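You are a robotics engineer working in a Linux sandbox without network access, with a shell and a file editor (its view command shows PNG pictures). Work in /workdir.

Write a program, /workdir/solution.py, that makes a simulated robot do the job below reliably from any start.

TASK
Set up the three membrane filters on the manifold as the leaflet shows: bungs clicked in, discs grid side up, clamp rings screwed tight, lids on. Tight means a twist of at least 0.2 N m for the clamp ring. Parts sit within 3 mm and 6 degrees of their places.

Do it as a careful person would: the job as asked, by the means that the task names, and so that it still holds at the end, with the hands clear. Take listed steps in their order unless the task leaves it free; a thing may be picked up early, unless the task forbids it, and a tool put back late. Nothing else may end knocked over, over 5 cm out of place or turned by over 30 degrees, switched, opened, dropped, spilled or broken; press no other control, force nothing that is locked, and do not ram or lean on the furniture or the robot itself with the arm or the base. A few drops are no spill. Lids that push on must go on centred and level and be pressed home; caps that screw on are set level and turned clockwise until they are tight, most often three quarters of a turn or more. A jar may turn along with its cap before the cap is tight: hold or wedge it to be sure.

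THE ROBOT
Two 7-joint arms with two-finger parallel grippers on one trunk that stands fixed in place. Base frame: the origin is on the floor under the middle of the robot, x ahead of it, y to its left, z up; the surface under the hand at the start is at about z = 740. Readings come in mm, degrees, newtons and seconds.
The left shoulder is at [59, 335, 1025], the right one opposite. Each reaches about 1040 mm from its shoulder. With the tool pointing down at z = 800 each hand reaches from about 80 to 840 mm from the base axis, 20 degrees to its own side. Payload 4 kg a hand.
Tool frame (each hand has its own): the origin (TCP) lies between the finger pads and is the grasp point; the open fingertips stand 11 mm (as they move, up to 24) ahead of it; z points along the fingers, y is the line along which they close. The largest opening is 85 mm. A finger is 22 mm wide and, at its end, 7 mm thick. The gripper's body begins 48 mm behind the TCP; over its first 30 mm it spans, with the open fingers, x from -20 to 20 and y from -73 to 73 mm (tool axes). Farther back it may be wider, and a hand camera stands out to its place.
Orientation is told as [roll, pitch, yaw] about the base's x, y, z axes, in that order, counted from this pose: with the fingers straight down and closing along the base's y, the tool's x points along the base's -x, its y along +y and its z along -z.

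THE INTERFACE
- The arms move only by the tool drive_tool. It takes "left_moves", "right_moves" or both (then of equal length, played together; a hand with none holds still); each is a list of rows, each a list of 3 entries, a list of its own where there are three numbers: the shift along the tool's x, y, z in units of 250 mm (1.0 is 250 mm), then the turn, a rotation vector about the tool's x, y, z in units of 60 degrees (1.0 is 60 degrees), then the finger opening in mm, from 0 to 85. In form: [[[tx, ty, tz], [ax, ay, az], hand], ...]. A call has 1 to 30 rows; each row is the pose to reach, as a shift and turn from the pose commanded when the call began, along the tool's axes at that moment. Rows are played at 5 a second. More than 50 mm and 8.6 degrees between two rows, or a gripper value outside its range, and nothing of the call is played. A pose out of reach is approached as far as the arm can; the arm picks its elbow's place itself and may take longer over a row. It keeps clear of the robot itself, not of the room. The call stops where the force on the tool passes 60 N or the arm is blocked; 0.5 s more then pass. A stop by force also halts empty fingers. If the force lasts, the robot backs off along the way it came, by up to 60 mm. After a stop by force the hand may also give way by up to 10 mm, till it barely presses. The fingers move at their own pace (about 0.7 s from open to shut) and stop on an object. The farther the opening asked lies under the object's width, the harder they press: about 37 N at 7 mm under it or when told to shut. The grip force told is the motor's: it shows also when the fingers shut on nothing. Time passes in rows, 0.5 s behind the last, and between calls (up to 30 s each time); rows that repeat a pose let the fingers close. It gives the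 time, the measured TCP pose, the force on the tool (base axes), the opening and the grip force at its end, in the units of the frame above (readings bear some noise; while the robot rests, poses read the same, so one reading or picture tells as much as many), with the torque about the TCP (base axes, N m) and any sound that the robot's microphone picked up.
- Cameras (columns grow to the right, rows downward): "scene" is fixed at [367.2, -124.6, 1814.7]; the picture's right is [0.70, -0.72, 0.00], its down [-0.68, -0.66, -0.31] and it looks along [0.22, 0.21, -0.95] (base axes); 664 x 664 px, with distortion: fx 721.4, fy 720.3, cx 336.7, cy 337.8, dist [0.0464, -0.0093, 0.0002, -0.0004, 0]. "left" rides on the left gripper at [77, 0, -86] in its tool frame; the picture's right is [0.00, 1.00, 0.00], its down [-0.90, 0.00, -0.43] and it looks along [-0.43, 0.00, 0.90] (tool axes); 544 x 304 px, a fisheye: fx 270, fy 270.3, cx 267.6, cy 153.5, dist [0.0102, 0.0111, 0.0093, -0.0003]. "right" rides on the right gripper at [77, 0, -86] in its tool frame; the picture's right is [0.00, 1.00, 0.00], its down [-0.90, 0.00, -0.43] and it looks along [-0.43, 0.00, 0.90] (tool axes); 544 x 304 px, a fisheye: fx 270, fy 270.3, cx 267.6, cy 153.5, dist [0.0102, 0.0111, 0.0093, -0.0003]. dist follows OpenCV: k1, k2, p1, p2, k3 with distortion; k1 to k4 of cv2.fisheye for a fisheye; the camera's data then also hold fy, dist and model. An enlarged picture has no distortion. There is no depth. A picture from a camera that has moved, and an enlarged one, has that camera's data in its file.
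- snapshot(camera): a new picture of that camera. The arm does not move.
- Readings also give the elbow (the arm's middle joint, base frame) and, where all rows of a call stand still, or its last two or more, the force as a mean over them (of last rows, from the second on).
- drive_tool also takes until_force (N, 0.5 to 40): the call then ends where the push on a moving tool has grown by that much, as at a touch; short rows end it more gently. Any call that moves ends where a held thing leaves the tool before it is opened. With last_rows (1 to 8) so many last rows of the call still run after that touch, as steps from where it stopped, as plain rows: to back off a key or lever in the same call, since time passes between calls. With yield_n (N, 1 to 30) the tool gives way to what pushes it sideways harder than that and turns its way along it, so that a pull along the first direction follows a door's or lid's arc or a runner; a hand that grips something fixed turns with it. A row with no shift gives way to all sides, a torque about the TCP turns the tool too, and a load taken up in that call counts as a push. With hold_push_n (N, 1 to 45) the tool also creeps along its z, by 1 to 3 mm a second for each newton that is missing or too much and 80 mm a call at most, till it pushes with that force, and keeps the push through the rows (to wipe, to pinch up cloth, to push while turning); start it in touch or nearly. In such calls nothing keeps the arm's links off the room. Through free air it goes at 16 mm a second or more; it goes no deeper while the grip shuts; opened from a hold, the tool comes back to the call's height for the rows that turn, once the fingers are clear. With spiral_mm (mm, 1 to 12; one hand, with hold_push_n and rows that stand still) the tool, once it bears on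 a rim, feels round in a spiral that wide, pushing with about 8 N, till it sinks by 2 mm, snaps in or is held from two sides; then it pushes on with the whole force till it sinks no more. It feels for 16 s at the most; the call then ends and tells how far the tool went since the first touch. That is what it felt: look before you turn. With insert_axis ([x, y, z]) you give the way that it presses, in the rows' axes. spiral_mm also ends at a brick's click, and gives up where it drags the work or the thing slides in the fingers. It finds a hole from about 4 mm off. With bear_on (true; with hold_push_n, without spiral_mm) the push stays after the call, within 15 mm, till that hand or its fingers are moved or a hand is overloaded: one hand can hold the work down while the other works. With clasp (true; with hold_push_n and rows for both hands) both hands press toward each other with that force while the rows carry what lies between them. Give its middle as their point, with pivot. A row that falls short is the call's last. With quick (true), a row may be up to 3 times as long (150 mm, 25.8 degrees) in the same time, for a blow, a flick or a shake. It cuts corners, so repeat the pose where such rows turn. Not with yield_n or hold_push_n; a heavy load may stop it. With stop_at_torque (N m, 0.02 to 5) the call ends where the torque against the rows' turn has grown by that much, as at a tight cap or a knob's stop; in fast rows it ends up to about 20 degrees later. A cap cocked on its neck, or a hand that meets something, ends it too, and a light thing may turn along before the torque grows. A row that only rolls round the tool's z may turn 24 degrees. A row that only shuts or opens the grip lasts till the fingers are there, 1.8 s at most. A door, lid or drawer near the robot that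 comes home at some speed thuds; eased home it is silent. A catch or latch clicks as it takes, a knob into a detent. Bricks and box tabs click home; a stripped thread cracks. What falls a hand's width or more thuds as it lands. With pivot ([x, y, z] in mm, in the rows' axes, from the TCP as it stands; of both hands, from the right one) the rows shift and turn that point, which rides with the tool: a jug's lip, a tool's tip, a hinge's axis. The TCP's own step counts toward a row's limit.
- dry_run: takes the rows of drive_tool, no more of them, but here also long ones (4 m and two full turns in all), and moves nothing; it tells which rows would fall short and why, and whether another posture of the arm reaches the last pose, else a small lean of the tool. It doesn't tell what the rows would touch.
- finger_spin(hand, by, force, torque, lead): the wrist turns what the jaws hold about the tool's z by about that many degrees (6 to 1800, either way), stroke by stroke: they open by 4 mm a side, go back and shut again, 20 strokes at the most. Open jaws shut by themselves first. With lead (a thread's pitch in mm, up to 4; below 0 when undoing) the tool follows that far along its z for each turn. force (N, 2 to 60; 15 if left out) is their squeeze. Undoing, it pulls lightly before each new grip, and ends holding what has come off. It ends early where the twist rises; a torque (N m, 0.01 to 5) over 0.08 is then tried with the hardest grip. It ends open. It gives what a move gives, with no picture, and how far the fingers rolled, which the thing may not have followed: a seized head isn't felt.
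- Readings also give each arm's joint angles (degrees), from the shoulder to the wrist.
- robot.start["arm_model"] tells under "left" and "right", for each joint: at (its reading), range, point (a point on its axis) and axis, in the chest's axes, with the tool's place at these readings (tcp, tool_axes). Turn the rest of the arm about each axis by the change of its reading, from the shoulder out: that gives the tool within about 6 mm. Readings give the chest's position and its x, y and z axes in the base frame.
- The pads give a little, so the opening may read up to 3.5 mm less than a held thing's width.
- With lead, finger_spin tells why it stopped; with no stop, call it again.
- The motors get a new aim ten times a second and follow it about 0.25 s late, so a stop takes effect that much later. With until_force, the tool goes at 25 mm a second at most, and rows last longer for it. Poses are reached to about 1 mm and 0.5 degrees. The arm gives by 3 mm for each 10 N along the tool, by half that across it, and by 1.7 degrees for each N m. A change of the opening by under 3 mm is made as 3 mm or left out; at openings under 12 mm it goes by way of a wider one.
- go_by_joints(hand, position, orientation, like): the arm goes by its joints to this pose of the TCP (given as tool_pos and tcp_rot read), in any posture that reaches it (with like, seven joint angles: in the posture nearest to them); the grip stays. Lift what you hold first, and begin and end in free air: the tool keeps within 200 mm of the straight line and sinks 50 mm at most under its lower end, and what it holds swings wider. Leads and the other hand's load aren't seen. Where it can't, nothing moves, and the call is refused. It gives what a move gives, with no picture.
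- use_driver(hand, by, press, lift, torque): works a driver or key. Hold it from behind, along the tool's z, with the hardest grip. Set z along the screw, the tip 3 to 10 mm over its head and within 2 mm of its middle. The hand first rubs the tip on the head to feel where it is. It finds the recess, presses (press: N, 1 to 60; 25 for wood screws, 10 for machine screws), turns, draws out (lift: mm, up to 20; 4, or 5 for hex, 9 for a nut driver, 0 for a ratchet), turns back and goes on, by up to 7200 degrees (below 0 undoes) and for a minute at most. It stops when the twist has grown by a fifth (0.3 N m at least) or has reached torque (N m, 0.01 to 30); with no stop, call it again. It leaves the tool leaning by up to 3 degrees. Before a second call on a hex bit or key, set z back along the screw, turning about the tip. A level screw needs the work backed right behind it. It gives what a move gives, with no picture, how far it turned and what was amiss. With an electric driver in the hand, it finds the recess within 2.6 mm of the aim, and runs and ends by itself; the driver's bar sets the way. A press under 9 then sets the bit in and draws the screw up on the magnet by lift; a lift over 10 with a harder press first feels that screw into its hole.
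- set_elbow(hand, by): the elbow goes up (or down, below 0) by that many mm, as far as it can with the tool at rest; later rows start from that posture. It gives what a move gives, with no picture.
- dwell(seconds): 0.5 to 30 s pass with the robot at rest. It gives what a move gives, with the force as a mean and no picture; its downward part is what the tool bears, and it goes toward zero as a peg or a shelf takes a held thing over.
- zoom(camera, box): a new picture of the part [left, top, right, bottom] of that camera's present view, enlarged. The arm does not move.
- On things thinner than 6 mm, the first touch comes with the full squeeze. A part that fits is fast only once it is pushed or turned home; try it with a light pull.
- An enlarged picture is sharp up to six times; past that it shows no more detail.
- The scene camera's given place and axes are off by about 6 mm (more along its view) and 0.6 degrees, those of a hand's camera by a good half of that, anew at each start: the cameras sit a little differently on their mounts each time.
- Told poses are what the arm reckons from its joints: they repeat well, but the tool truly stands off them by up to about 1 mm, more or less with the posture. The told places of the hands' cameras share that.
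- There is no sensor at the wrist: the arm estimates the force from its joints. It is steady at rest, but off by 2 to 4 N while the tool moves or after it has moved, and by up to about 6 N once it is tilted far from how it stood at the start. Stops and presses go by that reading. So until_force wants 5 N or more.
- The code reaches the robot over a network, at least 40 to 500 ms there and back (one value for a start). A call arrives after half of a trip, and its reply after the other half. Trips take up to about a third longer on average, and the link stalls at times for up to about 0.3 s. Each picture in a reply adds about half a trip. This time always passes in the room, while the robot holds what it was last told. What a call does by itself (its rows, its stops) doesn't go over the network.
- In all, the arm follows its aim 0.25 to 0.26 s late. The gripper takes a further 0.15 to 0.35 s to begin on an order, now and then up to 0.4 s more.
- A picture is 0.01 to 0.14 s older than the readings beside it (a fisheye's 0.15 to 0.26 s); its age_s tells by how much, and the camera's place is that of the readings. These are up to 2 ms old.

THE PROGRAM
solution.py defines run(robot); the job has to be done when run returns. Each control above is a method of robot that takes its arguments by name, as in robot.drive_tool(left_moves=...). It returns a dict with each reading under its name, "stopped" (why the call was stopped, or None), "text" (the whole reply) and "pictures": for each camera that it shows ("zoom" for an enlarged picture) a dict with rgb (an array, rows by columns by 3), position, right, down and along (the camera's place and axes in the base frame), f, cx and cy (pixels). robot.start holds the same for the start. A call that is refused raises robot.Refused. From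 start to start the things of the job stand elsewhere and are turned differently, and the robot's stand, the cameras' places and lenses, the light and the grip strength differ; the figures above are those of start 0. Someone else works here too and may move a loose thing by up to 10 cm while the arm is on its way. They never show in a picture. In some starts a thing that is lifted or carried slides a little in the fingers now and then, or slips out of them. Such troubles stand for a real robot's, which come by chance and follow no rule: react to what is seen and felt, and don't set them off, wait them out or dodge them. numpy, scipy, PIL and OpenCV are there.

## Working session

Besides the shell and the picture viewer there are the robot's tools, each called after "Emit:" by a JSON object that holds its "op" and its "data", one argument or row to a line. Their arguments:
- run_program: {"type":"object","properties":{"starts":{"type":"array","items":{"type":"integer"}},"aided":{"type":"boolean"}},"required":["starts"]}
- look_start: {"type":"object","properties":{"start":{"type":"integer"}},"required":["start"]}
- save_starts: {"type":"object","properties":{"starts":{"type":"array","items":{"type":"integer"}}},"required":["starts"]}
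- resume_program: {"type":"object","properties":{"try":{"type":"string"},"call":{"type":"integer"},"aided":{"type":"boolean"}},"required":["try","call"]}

Start 0 reads:
t: 0.0
left_tool_pos: [507.5, 194.3, 1038.9]
left_tcp_rot: [0.0, 0.0, 0.0]
left_wrist_force: [0.0, 0.0, 0.0]
left_ft_torque: [0.0, 0.0, 0.0]
left_opening: 85.1
left_finger_force: 0.1
left_joint angles: [-6.2, 26.7, -36.8, 78.7, 15.9, 79.8, 149.6]
left_elbow: [243.9, 357.1, 1402.1]
right_tool_pos: [485.5, -243.8, 1037.6]
right_tcp_rot: [0.0, 0.0, -0.1]
right_wrist_force: [0.0, 0.0, 0.0]
right_ft_torque: [0.0, 0.0, 0.0]
right_opening: 85.1
right_finger_force: 0.1
right_joint angles: [-27.4, 29.7, -62.3, 85.1, 26.3, 81.0, 144.0]
right_elbow: [236.9, -430.8, 1393.2]
chest position: [-0.0, 0.1, 1024.8]
chest axes: [[1.0, 0.0004, 0.0], [-0.0004, 1.0, 0.0], [0.0, 0.0, 1.0]]
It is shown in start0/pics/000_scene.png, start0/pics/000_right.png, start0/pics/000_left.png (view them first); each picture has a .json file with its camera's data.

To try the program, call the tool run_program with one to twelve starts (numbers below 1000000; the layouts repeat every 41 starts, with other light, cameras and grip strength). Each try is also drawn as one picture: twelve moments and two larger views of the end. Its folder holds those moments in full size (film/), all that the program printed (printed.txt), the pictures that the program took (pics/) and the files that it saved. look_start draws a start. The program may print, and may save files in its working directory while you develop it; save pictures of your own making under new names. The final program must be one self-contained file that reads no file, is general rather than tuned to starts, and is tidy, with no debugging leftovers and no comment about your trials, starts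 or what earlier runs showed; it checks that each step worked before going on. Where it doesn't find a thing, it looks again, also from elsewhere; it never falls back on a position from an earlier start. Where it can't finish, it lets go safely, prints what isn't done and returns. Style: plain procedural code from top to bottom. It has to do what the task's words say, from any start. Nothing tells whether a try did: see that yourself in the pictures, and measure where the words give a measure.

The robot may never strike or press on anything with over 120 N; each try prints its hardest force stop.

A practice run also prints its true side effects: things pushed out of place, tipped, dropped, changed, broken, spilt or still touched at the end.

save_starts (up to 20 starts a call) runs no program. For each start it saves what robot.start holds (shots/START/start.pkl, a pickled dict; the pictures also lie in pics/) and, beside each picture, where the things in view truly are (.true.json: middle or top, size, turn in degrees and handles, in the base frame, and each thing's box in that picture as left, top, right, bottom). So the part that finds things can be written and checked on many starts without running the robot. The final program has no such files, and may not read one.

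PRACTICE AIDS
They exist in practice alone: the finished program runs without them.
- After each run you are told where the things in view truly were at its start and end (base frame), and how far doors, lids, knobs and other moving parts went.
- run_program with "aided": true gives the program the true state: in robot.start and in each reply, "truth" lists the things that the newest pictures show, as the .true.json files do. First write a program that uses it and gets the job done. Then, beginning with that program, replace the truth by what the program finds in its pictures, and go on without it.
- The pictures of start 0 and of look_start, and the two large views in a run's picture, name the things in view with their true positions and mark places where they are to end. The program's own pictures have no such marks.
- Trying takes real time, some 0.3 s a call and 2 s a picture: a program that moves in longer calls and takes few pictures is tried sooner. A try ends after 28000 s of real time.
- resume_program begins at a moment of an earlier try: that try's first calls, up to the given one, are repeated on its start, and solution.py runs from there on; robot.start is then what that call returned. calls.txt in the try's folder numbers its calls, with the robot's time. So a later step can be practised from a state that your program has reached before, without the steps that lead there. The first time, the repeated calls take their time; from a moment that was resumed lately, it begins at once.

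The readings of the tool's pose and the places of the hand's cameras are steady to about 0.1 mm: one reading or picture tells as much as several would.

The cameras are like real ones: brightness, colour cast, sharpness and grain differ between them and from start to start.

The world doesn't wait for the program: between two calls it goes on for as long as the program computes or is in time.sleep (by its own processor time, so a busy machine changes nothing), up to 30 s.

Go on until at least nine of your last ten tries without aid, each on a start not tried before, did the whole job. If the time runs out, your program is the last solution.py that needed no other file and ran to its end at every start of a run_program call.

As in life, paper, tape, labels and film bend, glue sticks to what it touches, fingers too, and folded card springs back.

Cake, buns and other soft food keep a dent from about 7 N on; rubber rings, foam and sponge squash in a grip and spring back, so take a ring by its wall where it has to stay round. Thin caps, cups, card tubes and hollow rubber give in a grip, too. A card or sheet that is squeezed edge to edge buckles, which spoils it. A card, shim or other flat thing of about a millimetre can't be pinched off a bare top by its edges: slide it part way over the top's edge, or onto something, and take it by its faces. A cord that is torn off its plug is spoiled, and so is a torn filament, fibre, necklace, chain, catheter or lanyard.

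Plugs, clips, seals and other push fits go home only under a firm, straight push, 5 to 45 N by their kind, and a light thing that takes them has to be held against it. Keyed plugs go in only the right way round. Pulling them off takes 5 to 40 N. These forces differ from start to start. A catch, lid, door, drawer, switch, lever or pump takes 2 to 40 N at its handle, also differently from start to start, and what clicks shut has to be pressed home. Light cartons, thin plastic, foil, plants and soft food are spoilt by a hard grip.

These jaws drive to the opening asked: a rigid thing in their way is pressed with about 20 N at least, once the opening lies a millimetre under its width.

```bash
cd /workdir; ls -laR . | head -50; cat start0/pics/*.json; nproc; free -g; python3 -c "import cv2, scipy, numpy; print(cv2.__version__, scipy.__version__, numpy.__version__)"; pip list 2>/dev/null
```

```text
.:
total 16
drwxr-xr-x  4 agent agent 4096 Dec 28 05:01 .
drwxr-xr-x 22 root  root  4096 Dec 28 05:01 ..
drwxr-xr-x  2 agent agent 4096 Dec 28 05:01 pics
drwxr-xr-x  3 agent agent 4096 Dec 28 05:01 start0

./pics:
total 8
drwxr-xr-x 2 agent agent 4096 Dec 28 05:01 .
drwxr-xr-x 4 agent agent 4096 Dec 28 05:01 ..

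./start0:
total 12
drwxr-xr-x 3 agent agent 4096 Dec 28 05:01 .
drwxr-xr-x 4 agent agent 4096 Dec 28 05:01 ..
drwxr-xr-x 2 agent agent 4096 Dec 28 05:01 pics

./start0/pics:
total 1156
drwxr-xr-x 2 agent agent   4096 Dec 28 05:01 .
drwxr-xr-x 3 agent agent   4096 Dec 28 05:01 ..
-rw-r--r-- 1 agent agent    270 Jan  1  1970 000_left.json
-rw-r--r-- 1 agent agent 237151 Jan  1  1970 000_left.png
-rw-r--r-- 1 agent agent    270 Jan  1  1970 000_right.json
-rw-r--r-- 1 agent agent 260987 Jan  1  1970 000_right.png
-rw-r--r-- 1 agent agent    276 Jan  1  1970 000_scene.json
-rw-r--r-- 1 agent agent 662256 Jan  1  1970 000_scene.png
{"position": [430.4, 194.3, 1125.6], "right": [0.0001, 1.0, -0.0005], "down": [0.9031, 0.0002, 0.4295], "along": [0.4295, -0.0005, -0.9031], "f": 270.0, "cx": 267.6, "cy": 153.5, "fy": 270.3, "dist": [0.0102, 0.0111, 0.0093, -0.0003], "model": "fisheye", "age_s": 0.228}{"position": [408.3, -243.9, 1123.1], "right": [0.0023, 1.0, 0.0002], "down": [0.9027, -0.0022, 0.4303], "along": [0.4303, -0.0008, -0.9027], "f": 270.0, "cx": 267.6, "cy": 153.5, "fy": 270.3, "dist": [0.0102, 0.0111, 0.0093, -0.0003], "model": "fisheye", "age_s": 0.23}{"position": [367.2, -124.6, 1814.7], "right": [0.6962, -0.7179, 0.0], "down": [-0.6829, -0.6623, -0.3082], "along": [0.2212, 0.2145, -0.9513], "f": 721.4, "cx": 336.7, "cy": 337.8, "fy": 720.3, "dist": [0.0464, -0.0093, 0.0002, -0.0004, 0], "model": "radial", "age_s": 0.045}2
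               total        used        free      shared  buff/cache   available
Mem:               3           0           3           0           0           3
Swap:              0           0           0
4.12.0 1.16.1 2.3.5
```

View /workdir/start0/pics/000_scene.png

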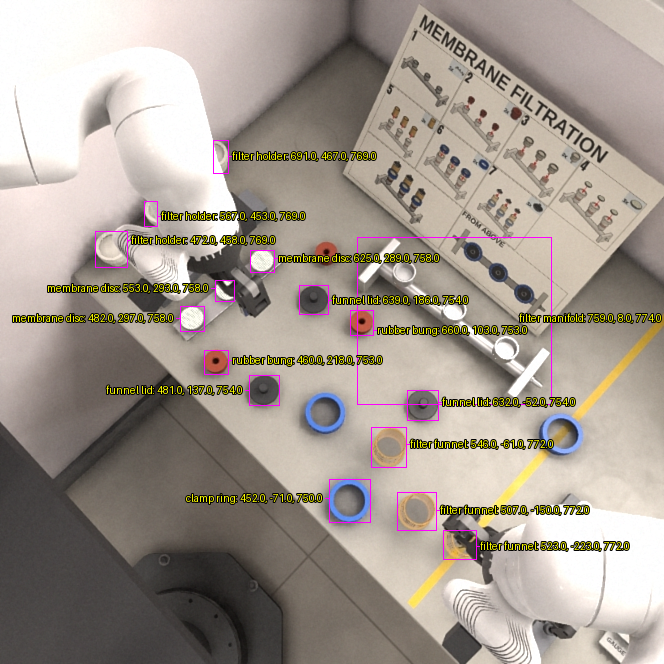

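View /workdir/start0/pics/000_right.png

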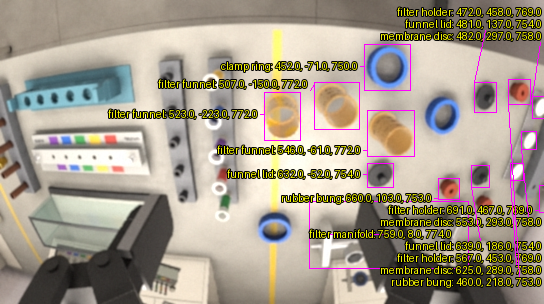

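View /workdir/start0/pics/000_left.png

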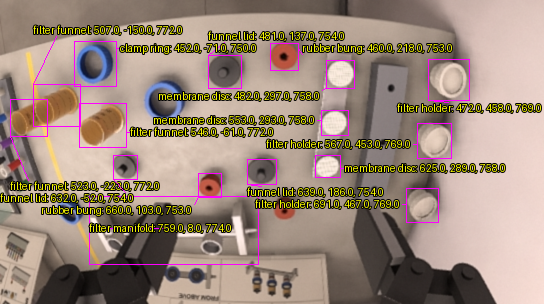

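Emit:
{"op": "save_starts", "data": {
  "starts": [0,1,2,3,4,5,6,7,8,9,10,11,12,13,14,15,16,17,18,19]
}}

```text
shots/0: start.pkl, pics/000_scene.true.json, pics/000_right.true.json, pics/000_left.true.json
shots/1: start.pkl, pics/000_scene.true.json, pics/000_right.true.json, pics/000_left.true.json
shots/2: start.pkl, pics/000_scene.true.json, pics/000_right.true.json, pics/000_left.true.json
shots/3: start.pkl, pics/000_scene.true.json, pics/000_right.true.json, pics/000_left.true.json
shots/4: start.pkl, pics/000_scene.true.json, pics/000_right.true.json, pics/000_left.true.json
shots/5: start.pkl, pics/000_scene.true.json, pics/000_right.true.json, pics/000_left.true.json
shots/6: start.pkl, pics/000_scene.true.json, pics/000_right.true.json, pics/000_left.true.json
shots/7: start.pkl, pics/000_scene.true.json, pics/000_right.true.json, pics/000_left.true.json
shots/8: start.pkl, pics/000_scene.true.json, pics/000_right.true.json, pics/000_left.true.json
shots/9: start.pkl, pics/000_scene.true.json, pics/000_right.true.json, pics/000_left.true.json
shots/10: start.pkl, pics/000_scene.true.json, pics/000_right.true.json, pics/000_left.true.json
shots/11: start.pkl, pics/000_scene.true.json, pics/000_right.true.json, pics/000_left.true.json
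shots/12: start.pkl, pics/000_scene.true.json, pics/000_right.true.json, pics/000_left.true.json
shots/13: start.pkl, pics/000_scene.true.json, pics/000_right.true.json, pics/000_left.true.json
shots/14: start.pkl, pics/000_scene.true.json, pics/000_right.true.json, pics/000_left.true.json
shots/15: start.pkl, pics/000_scene.true.json, pics/000_right.true.json, pics/000_left.true.json
shots/16: start.pkl, pics/000_scene.true.json, pics/000_right.true.json, pics/000_left.true.json
shots/17: start.pkl, pics/000_scene.true.json, pics/000_right.true.json, pics/000_left.true.json
shots/18: start.pkl, pics/000_scene.true.json, pics/000_right.true.json, pics/000_left.true.json
shots/19: start.pkl, pics/000_scene.true.json, pics/000_right.true.json, pics/000_left.true.json
```

```bash
cd /workdir; ls shots shots/0 shots/0/pics; cat shots/0/pics/*scene.true.json; python3 -c "
import pickle
d=pickle.load(open('shots/0/start.pkl','rb'))
for k,v in d.items():
    if k!='pictures': print(k,':',v)
for k,v in d['pictures'].items(): print(k,{a:b for a,b in v.items() if a!='rgb'})
"
```

```text
shots:
0
1
10
11
12
13
14
15
16
17
18
19
2
3
4
5
6
7
8
9

shots/0:
pics
start.pkl

shots/0/pics:
000_left.json
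000_left.png
000_left.true.json
000_right.json
000_right.png
000_right.true.json
000_scene.json
000_scene.png
000_scene.true.json
{"time_s": 0.0, "things": [{"name": "filter manifold", "centre": [759.0, 8.0, 774.0], "size": [340.0, 92.0, 68.0], "yaw": -86.0, "tilt": 0, "foot_top_z": [740.0, 808.0], "box": [357, 237, 551, 404]}, {"name": "filter holder", "centre": [691.0, 467.0, 769.0], "size": [50.0, 50.0, 58.0], "yaw": -71.0, "tilt": 0, "foot_top_z": [740.0, 798.0], "box": [213, 140, 228, 173]}, {"name": "membrane disc", "centre": [482.0, 297.0, 758.0], "size": [38.0, 38.0, 6.0], "yaw": -93.0, "tilt": 0, "foot_top_z": [755.0, 761.0], "box": [180, 306, 204, 331]}, {"name": "filter funnel", "centre": [507.0, -150.0, 772.0], "size": [48.0, 48.0, 64.0], "yaw": -77.0, "tilt": 0, "foot_top_z": [740.0, 804.0], "box": [397, 492, 436, 530]}, {"name": "funnel lid", "centre": [481.0, 137.0, 754.0], "size": [46.0, 46.0, 27.0], "yaw": -137.0, "tilt": 0, "foot_top_z": [740.0, 767.0], "box": [249, 375, 279, 405]}, {"name": "filter holder", "centre": [472.0, 458.0, 769.0], "size": [50.0, 50.0, 58.0], "yaw": -127.0, "tilt": 0, "foot_top_z": [740.0, 798.0], "box": [95, 231, 127, 267]}, {"name": "membrane disc", "centre": [553.0, 293.0, 758.0], "size": [38.0, 38.0, 6.0], "yaw": -93.0, "tilt": 0, "foot_top_z": [755.0, 761.0], "box": [215, 280, 234, 301]}, {"name": "filter funnel", "centre": [546.0, -61.0, 772.0], "size": [48.0, 48.0, 64.0], "yaw": -101.0, "tilt": 0, "foot_top_z": [740.0, 804.0], "box": [371, 427, 406, 467]}, {"name": "funnel lid", "centre": [639.0, 186.0, 754.0], "size": [46.0, 46.0, 27.0], "yaw": -169.0, "tilt": 0, "foot_top_z": [740.0, 767.0], "box": [299, 285, 328, 314]}, {"name": "filter holder", "centre": [567.0, 453.0, 769.0], "size": [50.0, 50.0, 58.0], "yaw": -50.0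, "tilt": 0, "foot_top_z": [740.0, 798.0], "box": [144, 201, 157, 226]}, {"name": "membrane disc", "centre": [625.0, 289.0, 758.0], "size": [38.0, 38.0, 6.0], "yaw": -93.0, "tilt": 0, "foot_top_z": [755.0, 761.0], "box": [250, 250, 274, 272]}, {"name": "filter funnel", "centre": [523.0, -223.0, 772.0], "size": [48.0, 48.0, 64.0], "yaw": -170.0, "tilt": 0, "foot_top_z": [740.0, 804.0], "box": [443, 530, 476, 559]}, {"name": "funnel lid", "centre": [632.0, -52.0, 754.0], "size": [46.0, 46.0, 27.0], "yaw": -167.0, "tilt": 0, "foot_top_z": [740.0, 767.0], "box": [407, 390, 438, 420]}, {"name": "rubber bung", "centre": [460.0, 218.0, 753.0], "size": [34.0, 34.0, 26.0], "yaw": -92.0, "tilt": 0, "foot_top_z": [740.0, 766.0], "box": [204, 350, 228, 374]}, {"name": "clamp ring", "centre": [452.0, -71.0, 750.0], "size": [57.0, 57.0, 20.0], "yaw": -13.0, "tilt": 0, "foot_top_z": [740.0, 760.0], "box": [329, 479, 370, 522]}, {"name": "rubber bung", "centre": [660.0, 103.0, 753.0], "size": [34.0, 34.0, 26.0], "yaw": 41.0, "tilt": 0, "foot_top_z": [740.0, 766.0], "box": [350, 310, 373, 335]}]}stopped : None
text : t: 0.0
left_tool_pos: [507.5, 194.3, 1038.9]
left_tcp_rot: [0.0, 0.0, 0.0]
left_wrist_force: [0.0, 0.0, 0.0]
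left_ft_torque: [0.0, 0.0, 0.0]
left_opening: 85.1
left_finger_force: 0.1
left_joint angles: [-6.2, 26.7, -36.8, 78.7, 15.9, 79.8, 149.6]
left_elbow: [243.9, 357.1, 1402.1]
right_tool_pos: [485.5, -243.8, 1037.6]
right_tcp_rot: [0.0, 0.0, -0.1]
right_wrist_force: [0.0, 0.0, 0.0]
right_ft_torque: [0.0, 0.0, 0.0]
right_opening: 85.1
right_finger_force: 0.1
right_joint angles: [-27.4, 29.7, -62.3, 85.1, 26.3, 81.0, 144.0]
right_elbow: [236.9, -430.8, 1393.2]
chest position: [-0.0, 0.1, 1024.8]
chest axes: [[1.0, 0.0004, 0.0], [-0.0004, 1.0, 0.0], [0.0, 0.0, 1.0]]
t : 0.0
left_tool_pos : [507.5, 194.3, 1038.9]
left_tcp_rot : [0.0, 0.0, 0.0]
left_wrist_force : [0.0, 0.0, 0.0]
left_ft_torque : [0.0, 0.0, 0.0]
left_opening : 85.1
left_finger_force : 0.1
left_joint angles : [-6.2, 26.7, -36.8, 78.7, 15.9, 79.8, 149.6]
left_elbow : [243.9, 357.1, 1402.1]
right_tool_pos : [485.5, -243.8, 1037.6]
right_tcp_rot : [0.0, 0.0, -0.1]
right_wrist_force : [0.0, 0.0, 0.0]
right_ft_torque : [0.0, 0.0, 0.0]
right_opening : 85.1
right_finger_force : 0.1
right_joint angles : [-27.4, 29.7, -62.3, 85.1, 26.3, 81.0, 144.0]
right_elbow : [236.9, -430.8, 1393.2]
chest position : [-0.0, 0.1, 1024.8]
chest axes : [[1.0, 0.0004, 0.0], [-0.0004, 1.0, 0.0], [0.0, 0.0, 1.0]]
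arm_model : {'left': {'at': [-6.16, 26.7, -36.77, 78.71, 15.86, 79.75, 149.55], 'range': [[-175.0, 175.0], [-126.0, 126.0], [-175.0, 175.0], [2.0, 145.0], [-175.0, 175.0], [-117.0, 117.0], [-175.0, 175.0]], 'point': [[60.0, 330.0, -128.4], [59.4, 335.3, 0.0], [152.7, 351.8, 187.9], [243.9, 356.5, 377.6], [417.8, 247.1, 342.2], [507.6, 194.1, 323.3], [507.5, 194.0, 155.9]], 'axis': [[0.0, 0.0, -1.0], [-0.1073, 0.9942, 0.0], [0.4467, 0.0482, 0.8934], [0.4457, 0.8538, -0.269], [0.8482, -0.4988, -0.1781], [0.5069, 0.862, 0.0], [-0.0001, 0.0, -1.0]], 'slides': [False, False, False, False, False, False, False], 'tcp': [507.5, 194.0, 13.8], 'tool_axes': [[-1.0, 0.0002, 0.0001], [0.0002, 1.0, 0.0], [-0.0001, 0.0, -1.0]]}, 'right': {'at': [-27.38, 29.69, -62.29, 85.11, 26.35, 81.0, 144.0], 'range': [[-175.0, 175.0], [-126.0, 126.0], [-175.0, 175.0], [2.0, 145.0], [-175.0, 175.0], [-117.0, 117.0], [-175.0, 175.0]], 'point': [[60.0, -330.0, -128.4], [57.5, -334.8, 0.0], [147.1, -388.4, 182.8], [236.7, -431.4, 368.3], [400.5, -305.9, 338.7], [485.2, -244.4, 322.2], [485.3, -244.2, 154.8]], 'axis': [[0.0, 0.0, 1.0], [0.4598, 0.888, 0.0], [-0.4399, 0.2278, -0.8687], [-0.4691, 0.7666, 0.4385], [-0.8005, -0.5788, 0.1554], [-0.5859, 0.8104, 0.0001], [-0.0008, -0.0007, 1.0]], 'slides': [False, False, False, False, False, False, False], 'tcp': [485.4, -244.0, 12.7], 'tool_axes': [[-1.0, 0.0023, -0.0008], [0.0023, 1.0, 0.0007], [0.0008, 0.0007, -1.0]]}}
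scene {'position': array([ 367.2, -124.6, 1814.7]), 'right': array([ 0.6962, -0.7179,  0.    ]), 'down': array([-0.6829, -0.6623, -0.3082]), 'along': array([ 0.2212,  0.2145, -0.9513]), 'f': 721.4, 'cx': 336.7, 'cy': 337.8, 'fy': 720.3, 'dist': array([ 0.0464, -0.0093,  0.0002, -0.0004,  0.    ]), 'model': 'radial', 'age_s': 0.045}
right {'position': array([ 408.3, -243.9, 1123.1]), 'right': array([2.3e-03, 1.0e+00, 2.0e-04]), 'down': array([ 0.9027, -0.0022,  0.4303]), 'along': array([ 4.303e-01, -8.000e-04, -9.027e-01]), 'f': 270.0, 'cx': 267.6, 'cy': 153.5, 'fy': 270.3, 'dist': array([ 0.0102,  0.0111,  0.0093, -0.0003]), 'model': 'fisheye', 'age_s': 0.23}
left {'position': array([ 430.4,  194.3, 1125.6]), 'right': array([ 1.e-04,  1.e+00, -5.e-04]), 'down': array([9.031e-01, 2.000e-04, 4.295e-01]), 'along': array([ 4.295e-01, -5.000e-04, -9.031e-01]), 'f': 270.0, 'cx': 267.6, 'cy': 153.5, 'fy': 270.3, 'dist': array([ 0.0102,  0.0111,  0.0093, -0.0003]), 'model': 'fisheye', 'age_s': 0.228}
```

Emit:
{"op": "save_starts", "data": {
  "starts": [20,21,22,23,24,25,26,27,28,29,30,31,32,33,34,35,36,37,38,39]
}}

```text
shots/20: start.pkl, pics/000_scene.true.json, pics/000_right.true.json, pics/000_left.true.json
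shots/21: start.pkl, pics/000_scene.true.json, pics/000_right.true.json, pics/000_left.true.json
shots/22: start.pkl, pics/000_scene.true.json, pics/000_right.true.json, pics/000_left.true.json
shots/23: start.pkl, pics/000_scene.true.json, pics/000_right.true.json, pics/000_left.true.json
shots/24: start.pkl, pics/000_scene.true.json, pics/000_right.true.json, pics/000_left.true.json
shots/25: start.pkl, pics/000_scene.true.json, pics/000_right.true.json, pics/000_left.true.json
shots/26: start.pkl, pics/000_scene.true.json, pics/000_right.true.json, pics/000_left.true.json
shots/27: start.pkl, pics/000_scene.true.json, pics/000_right.true.json, pics/000_left.true.json
shots/28: start.pkl, pics/000_scene.true.json, pics/000_right.true.json, pics/000_left.true.json
shots/29: start.pkl, pics/000_scene.true.json, pics/000_right.true.json, pics/000_left.true.json
shots/30: start.pkl, pics/000_scene.true.json, pics/000_right.true.json, pics/000_left.true.json
shots/31: start.pkl, pics/000_scene.true.json, pics/000_right.true.json, pics/000_left.true.json
shots/32: start.pkl, pics/000_scene.true.json, pics/000_right.true.json, pics/000_left.true.json
shots/33: start.pkl, pics/000_scene.true.json, pics/000_right.true.json, pics/000_left.true.json
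shots/34: start.pkl, pics/000_scene.true.json, pics/000_right.true.json, pics/000_left.true.json
shots/35: start.pkl, pics/000_scene.true.json, pics/000_right.true.json, pics/000_left.true.json
shots/36: start.pkl, pics/000_scene.true.json, pics/000_right.true.json, pics/000_left.true.json
shots/37: start.pkl, pics/000_scene.true.json, pics/000_right.true.json, pics/000_left.true.json
shots/38: start.pkl, pics/000_scene.true.json, pics/000_right.true.json, pics/000_left.true.json
shots/39: start.pkl, pics/000_scene.true.json, pics/000_right.true.json, pics/000_left.true.json
```

```bash
cd /workdir; cat > solution.py <<'E'
import numpy as np
def run(robot):
    r = robot.zoom(camera="scene", box=[340, 0, 664, 340])
    print(r["text"])
    print({k:v for k,v in r["pictures"]["zoom"].items() if k!="rgb"}, r["pictures"]["zoom"]["rgb"].shape)
    for b in ([390,20,500,130],[440,60,550,170],[500,100,610,210],[554,140,664,250],[360,80,470,190],[410,120,520,230],[460,160,570,270],[350,140,460,250],[440,200,560,320],[350,230,560,410], [340,230,450,340],[170,240,290,360],[280,260,390,370],[300,380,450,530]):
        robot.zoom(camera="scene", box=b)
    r=robot.zoom(camera="left", box=[400, 40, 500, 140])
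    print({k:v for k,v in r["pictures"]["zoom"].items() if k!="rgb"}, r["pictures"]["zoom"]["rgb"].shape)
    r=robot.zoom(camera="left", box=[260, 20, 380, 140])
    r=robot.zoom(camera="left", box=[60, 30, 180, 150])
    r=robot.zoom(camera="right", box=[250, 30, 430, 180])
    r=robot.zoom(camera="right", box=[0, 0, 544, 304])
    print({k:v for k,v in r["pictures"]["zoom"].items() if k!="rgb"}, r["pictures"]["zoom"]["rgb"].shape)
    print(robot.start.keys(), r.keys())
    print([a for a in dir(robot) if not a.startswith('_')])
E
python3 - <<'E'
from PIL import Image
ims=[Image.open(f'/workdir/shots/{i}/pics/000_scene.png').convert('RGB') for i in range(0,12)]
W=Image.new('RGB',(664*3,664*2))
for i in range(6): W.paste(ims[i].resize((664,664)),((i%3)*664,(i//3)*664))
W.save('/workdir/m1.png')
E
```

```text
(no output)
```

Emit:
{"op": "run_program", "data": {
  "starts": [0]
}}

```text
start 0: the program ran to its end; ended at 4 s after 20 calls; force stops 0; side effects: none; picture: runs/003_start0/film.png
truly, at the start (base frame, mm): filter manifold middle [759.0, 8.0, 774.0], turned -86.0 degrees; filter holder middle [691.0, 467.0, 769.0], turned -71.0 degrees; membrane disc middle [482.0, 297.0, 758.0], turned -93.0 degrees; filter funnel middle [507.0, -150.0, 772.0], turned -77.0 degrees; funnel lid middle [481.0, 137.0, 754.0], turned -137.0 degrees; filter holder middle [472.0, 458.0, 769.0], turned -127.0 degrees; membrane disc middle [553.0, 293.0, 758.0], turned -93.0 degrees; filter funnel middle [546.0, -61.0, 772.0], turned -101.0 degrees; funnel lid middle [639.0, 186.0, 754.0], turned -169.0 degrees; filter holder middle [567.0, 453.0, 769.0], turned -50.0 degrees; membrane disc middle [625.0, 289.0, 758.0], turned -93.0 degrees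; filter funnel middle [523.0, -223.0, 772.0], turned -170.0 degrees; funnel lid middle [632.0, -52.0, 754.0], turned -167.0 degrees; rubber bung middle [460.0, 218.0, 753.0], turned -92.0 degrees; clamp ring middle [452.0, -71.0, 750.0], turned -13.0 degrees; rubber bung middle [660.0, 103.0, 753.0], turned 41.0 degrees
truly, at the end (base frame, mm): filter manifold middle [759.0, 8.0, 774.0], turned -86.0 degrees; filter holder middle [691.0, 467.0, 769.0], turned -71.0 degrees; membrane disc middle [482.0, 297.0, 758.0], turned -93.0 degrees; filter funnel middle [507.0, -150.0, 772.0], turned -77.0 degrees; funnel lid middle [481.0, 137.0, 754.0], turned -137.0 degrees; filter holder middle [472.0, 458.0, 769.0], turned -127.0 degrees; membrane disc middle [553.0, 293.0, 758.0], turned -93.0 degrees; filter funnel middle [546.0, -61.0, 772.0], turned -101.0 degrees; funnel lid middle [639.0, 186.0, 754.0], turned -169.0 degrees; filter holder middle [567.0, 453.0, 769.0], turned -50.0 degrees; membrane disc middle [625.0, 289.0, 758.0], turned -93.0 degrees; filter funnel middle [523.0, -223.0, 772.0], turned -170.0 degrees; funnel lid middle [632.0, -52.0, 754.0], turned -167.0 degrees; rubber bung middle [460.0, 218.0, 753.0], turned -92.0 degrees; clamp ring middle [452.0, -71.0, 750.0], turned -13.0 degrees; rubber bung middle [660.0, 103.0, 753.0], turned 41.0 degrees
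1.97 times; it has an f, cx and cy of its own
{'position': array([ 367.2, -124.6, 1814.7]), 'right': array([ 0.6962, -0.7179,  0.    ]), 'down': array([-0.6829, -0.6623, -0.3082]), 'along': array([ 0.2212,  0.2145, -0.9513]), 'f': 1419.9, 'cx': 9.2, 'cy': 659.6, 'age_s': 0.046} (664, 664, 3)
{'position': array([ 430.4,  194.1, 1125.6]), 'right': array([ 1.e-04,  1.e+00, -5.e-04]), 'down': array([9.031e-01, 2.000e-04, 4.295e-01]), 'along': array([ 4.295e-01, -5.000e-04, -9.031e-01]), 'f': 791.7, 'cx': -421.7, 'cy': 528.7, 'age_s': 0.253} (544, 544, 3)
{'position': array([ 408.3, -243.9, 1123.1]), 'right': array([2.3e-03, 1.0e+00, 2.0e-04]), 'down': array([ 0.9026, -0.0021,  0.4303]), 'along': array([ 4.303e-01, -8.000e-04, -9.026e-01]), 'f': 156.4, 'cx': 262.9, 'cy': 273.8, 'age_s': 0.226} (544, 544, 3)
dict_keys(['stopped', 'text', 't', 'left_tool_pos', 'left_tcp_rot', 'left_wrist_force', 'left_ft_torque', 'left_opening', 'left_finger_force', 'left_joint angles', 'left_elbow', 'right_tool_pos', 'right_tcp_rot', 'right_wrist_force', 'right_ft_torque', 'right_opening', 'right_finger_force', 'right_joint angles', 'right_elbow', 'chest position', 'chest axes', 'pictures', 'arm_model']) dict_keys(['stopped', 'text', '0.58 times; it has an f, cx and cy of its own', 'pictures'])
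['Refused', 'start']
```

View /workdir/m1.png

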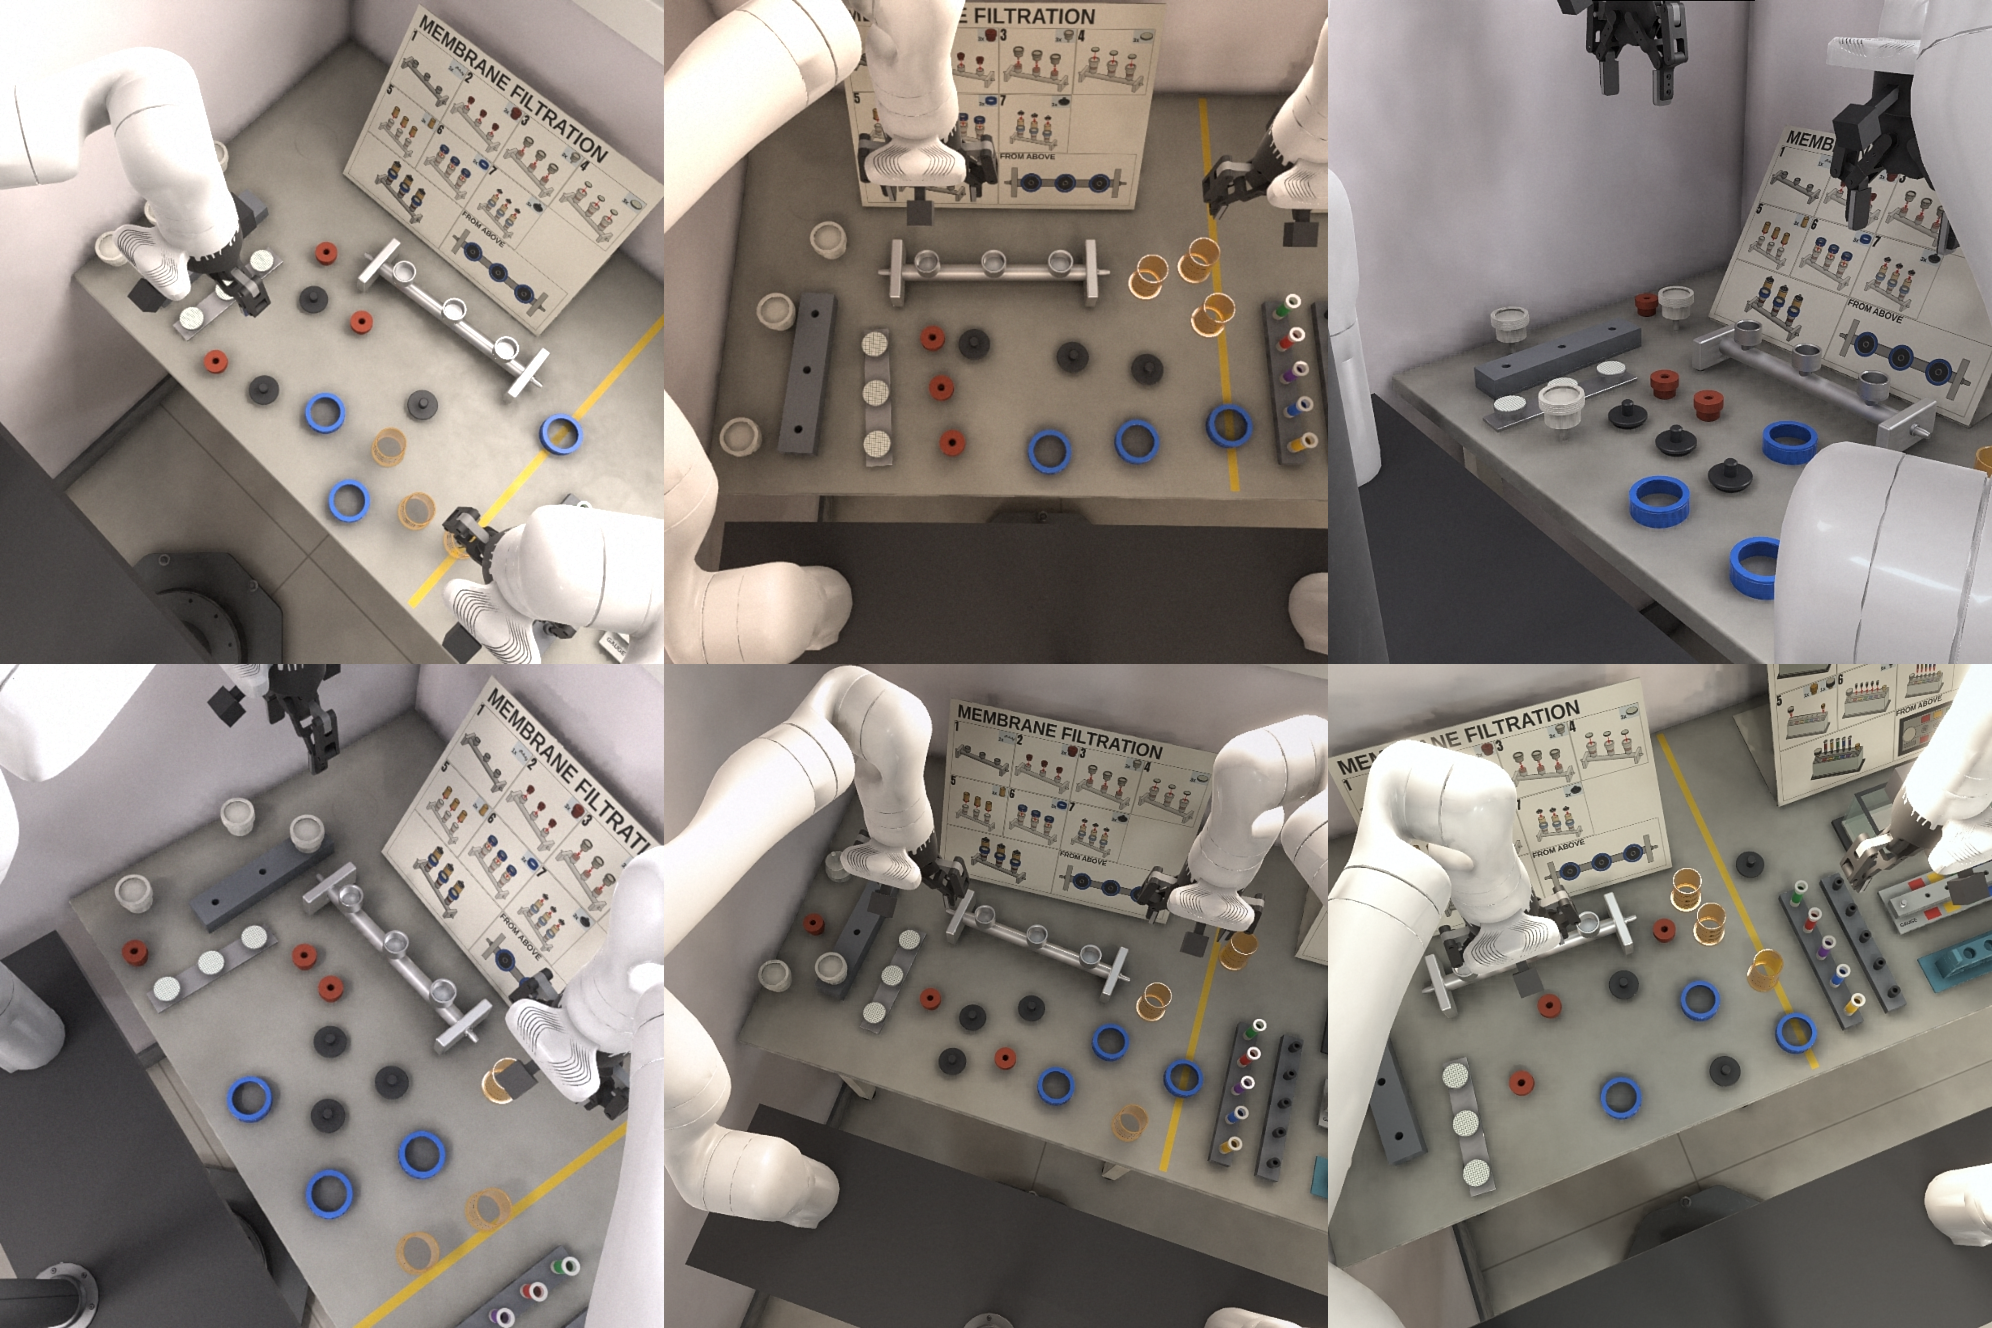

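```bash
cd /workdir; ls runs/003_start0 runs/003_start0/pics; cat runs/003_start0/calls.txt; head -30 runs/003_start0/printed.txt
```

```text
runs/003_start0:
calls.txt
film
film.png
pics
printed.txt
solution.py

runs/003_start0/pics:
000_left.json
000_left.png
000_right.json
000_right.png
000_scene.json
000_scene.png
001_zoom.json
001_zoom.png
002_zoom.json
002_zoom.png
003_zoom.json
003_zoom.png
004_zoom.json
004_zoom.png
005_zoom.json
005_zoom.png
006_zoom.json
006_zoom.png
007_zoom.json
007_zoom.png
008_zoom.json
008_zoom.png
009_zoom.json
009_zoom.png
010_zoom.json
010_zoom.png
011_zoom.json
011_zoom.png
012_zoom.json
012_zoom.png
013_zoom.json
013_zoom.png
014_zoom.json
014_zoom.png
015_zoom.json
015_zoom.png
016_zoom.json
016_zoom.png
017_zoom.json
017_zoom.png
018_zoom.json
018_zoom.png
019_zoom.json
019_zoom.png
020_zoom.json
020_zoom.png
1 0.1 s zoom
2 0.3 s zoom
3 0.6 s zoom
4 0.8 s zoom
5 1.0 s zoom
6 1.2 s zoom
7 1.4 s zoom
8 1.6 s zoom
9 1.9 s zoom
10 2.1 s zoom
11 2.3 s zoom
12 2.5 s zoom
13 2.8 s zoom
14 3.0 s zoom
15 3.2 s zoom
16 3.5 s zoom
17 3.7 s zoom
18 3.9 s zoom
19 4.1 s zoom
20 4.3 s zoom
1.97 times; it has an f, cx and cy of its own
{'position': array([ 367.2, -124.6, 1814.7]), 'right': array([ 0.6962, -0.7179,  0.    ]), 'down': array([-0.6829, -0.6623, -0.3082]), 'along': array([ 0.2212,  0.2145, -0.9513]), 'f': 1419.9, 'cx': 9.2, 'cy': 659.6, 'age_s': 0.046} (664, 664, 3)
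{'position': array([ 430.4,  194.1, 1125.6]), 'right': array([ 1.e-04,  1.e+00, -5.e-04]), 'down': array([9.031e-01, 2.000e-04, 4.295e-01]), 'along': array([ 4.295e-01, -5.000e-04, -9.031e-01]), 'f': 791.7, 'cx': -421.7, 'cy': 528.7, 'age_s': 0.253} (544, 544, 3)
{'position': array([ 408.3, -243.9, 1123.1]), 'right': array([2.3e-03, 1.0e+00, 2.0e-04]), 'down': array([ 0.9026, -0.0021,  0.4303]), 'along': array([ 4.303e-01, -8.000e-04, -9.026e-01]), 'f': 156.4, 'cx': 262.9, 'cy': 273.8, 'age_s': 0.226} (544, 544, 3)
dict_keys(['stopped', 'text', 't', 'left_tool_pos', 'left_tcp_rot', 'left_wrist_force', 'left_ft_torque', 'left_opening', 'left_finger_force', 'left_joint angles', 'left_elbow', 'right_tool_pos', 'right_tcp_rot', 'right_wrist_force', 'right_ft_torque', 'right_opening', 'right_finger_force', 'right_joint angles', 'right_elbow', 'chest position', 'chest axes', 'pictures', 'arm_model']) dict_keys(['stopped', 'text', '0.58 times; it has an f, cx and cy of its own', 'pictures'])
['Refused', 'start']
```

```bash
cd /workdir; cat > mont.py <<'E'
import sys
from PIL import Image, ImageDraw
def mont(out, files, cols=3, size=None):
    ims=[Image.open(f).convert('RGB') for f in files]
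    if size: ims=[im.resize((size,int(size*im.height/im.width)),Image.LANCZOS) for im in ims]
    w=max(i.width for i in ims);h=max(i.height for i in ims)
    rows=(len(ims)+cols-1)//cols
    W=Image.new('RGB',(w*cols,h*rows))
    for i,im in enumerate(ims):
        W.paste(im,((i%cols)*w,(i//cols)*h))
        ImageDraw.Draw(W).text(((i%cols)*w+3,(i//cols)*h+3),'/'.join(files[i].split('/')[-3:]),fill=(255,255,0))
    W.save(out)
if __name__=='__main__':
    mont(sys.argv[1],sys.argv[4:],int(sys.argv[2]),int(sys.argv[3]) or None)
E
P=runs/003_start0/pics; python3 mont.py m1.png 3 0 $P/00[2-7]_zoom.png; python3 mont.py m2.png 3 0 $P/00[89]_zoom.png $P/01[0-3]_zoom.png;  python3 mont.py m3.png 3 0 $P/01[4-9]_zoom.png
```

```text
(no output)
```

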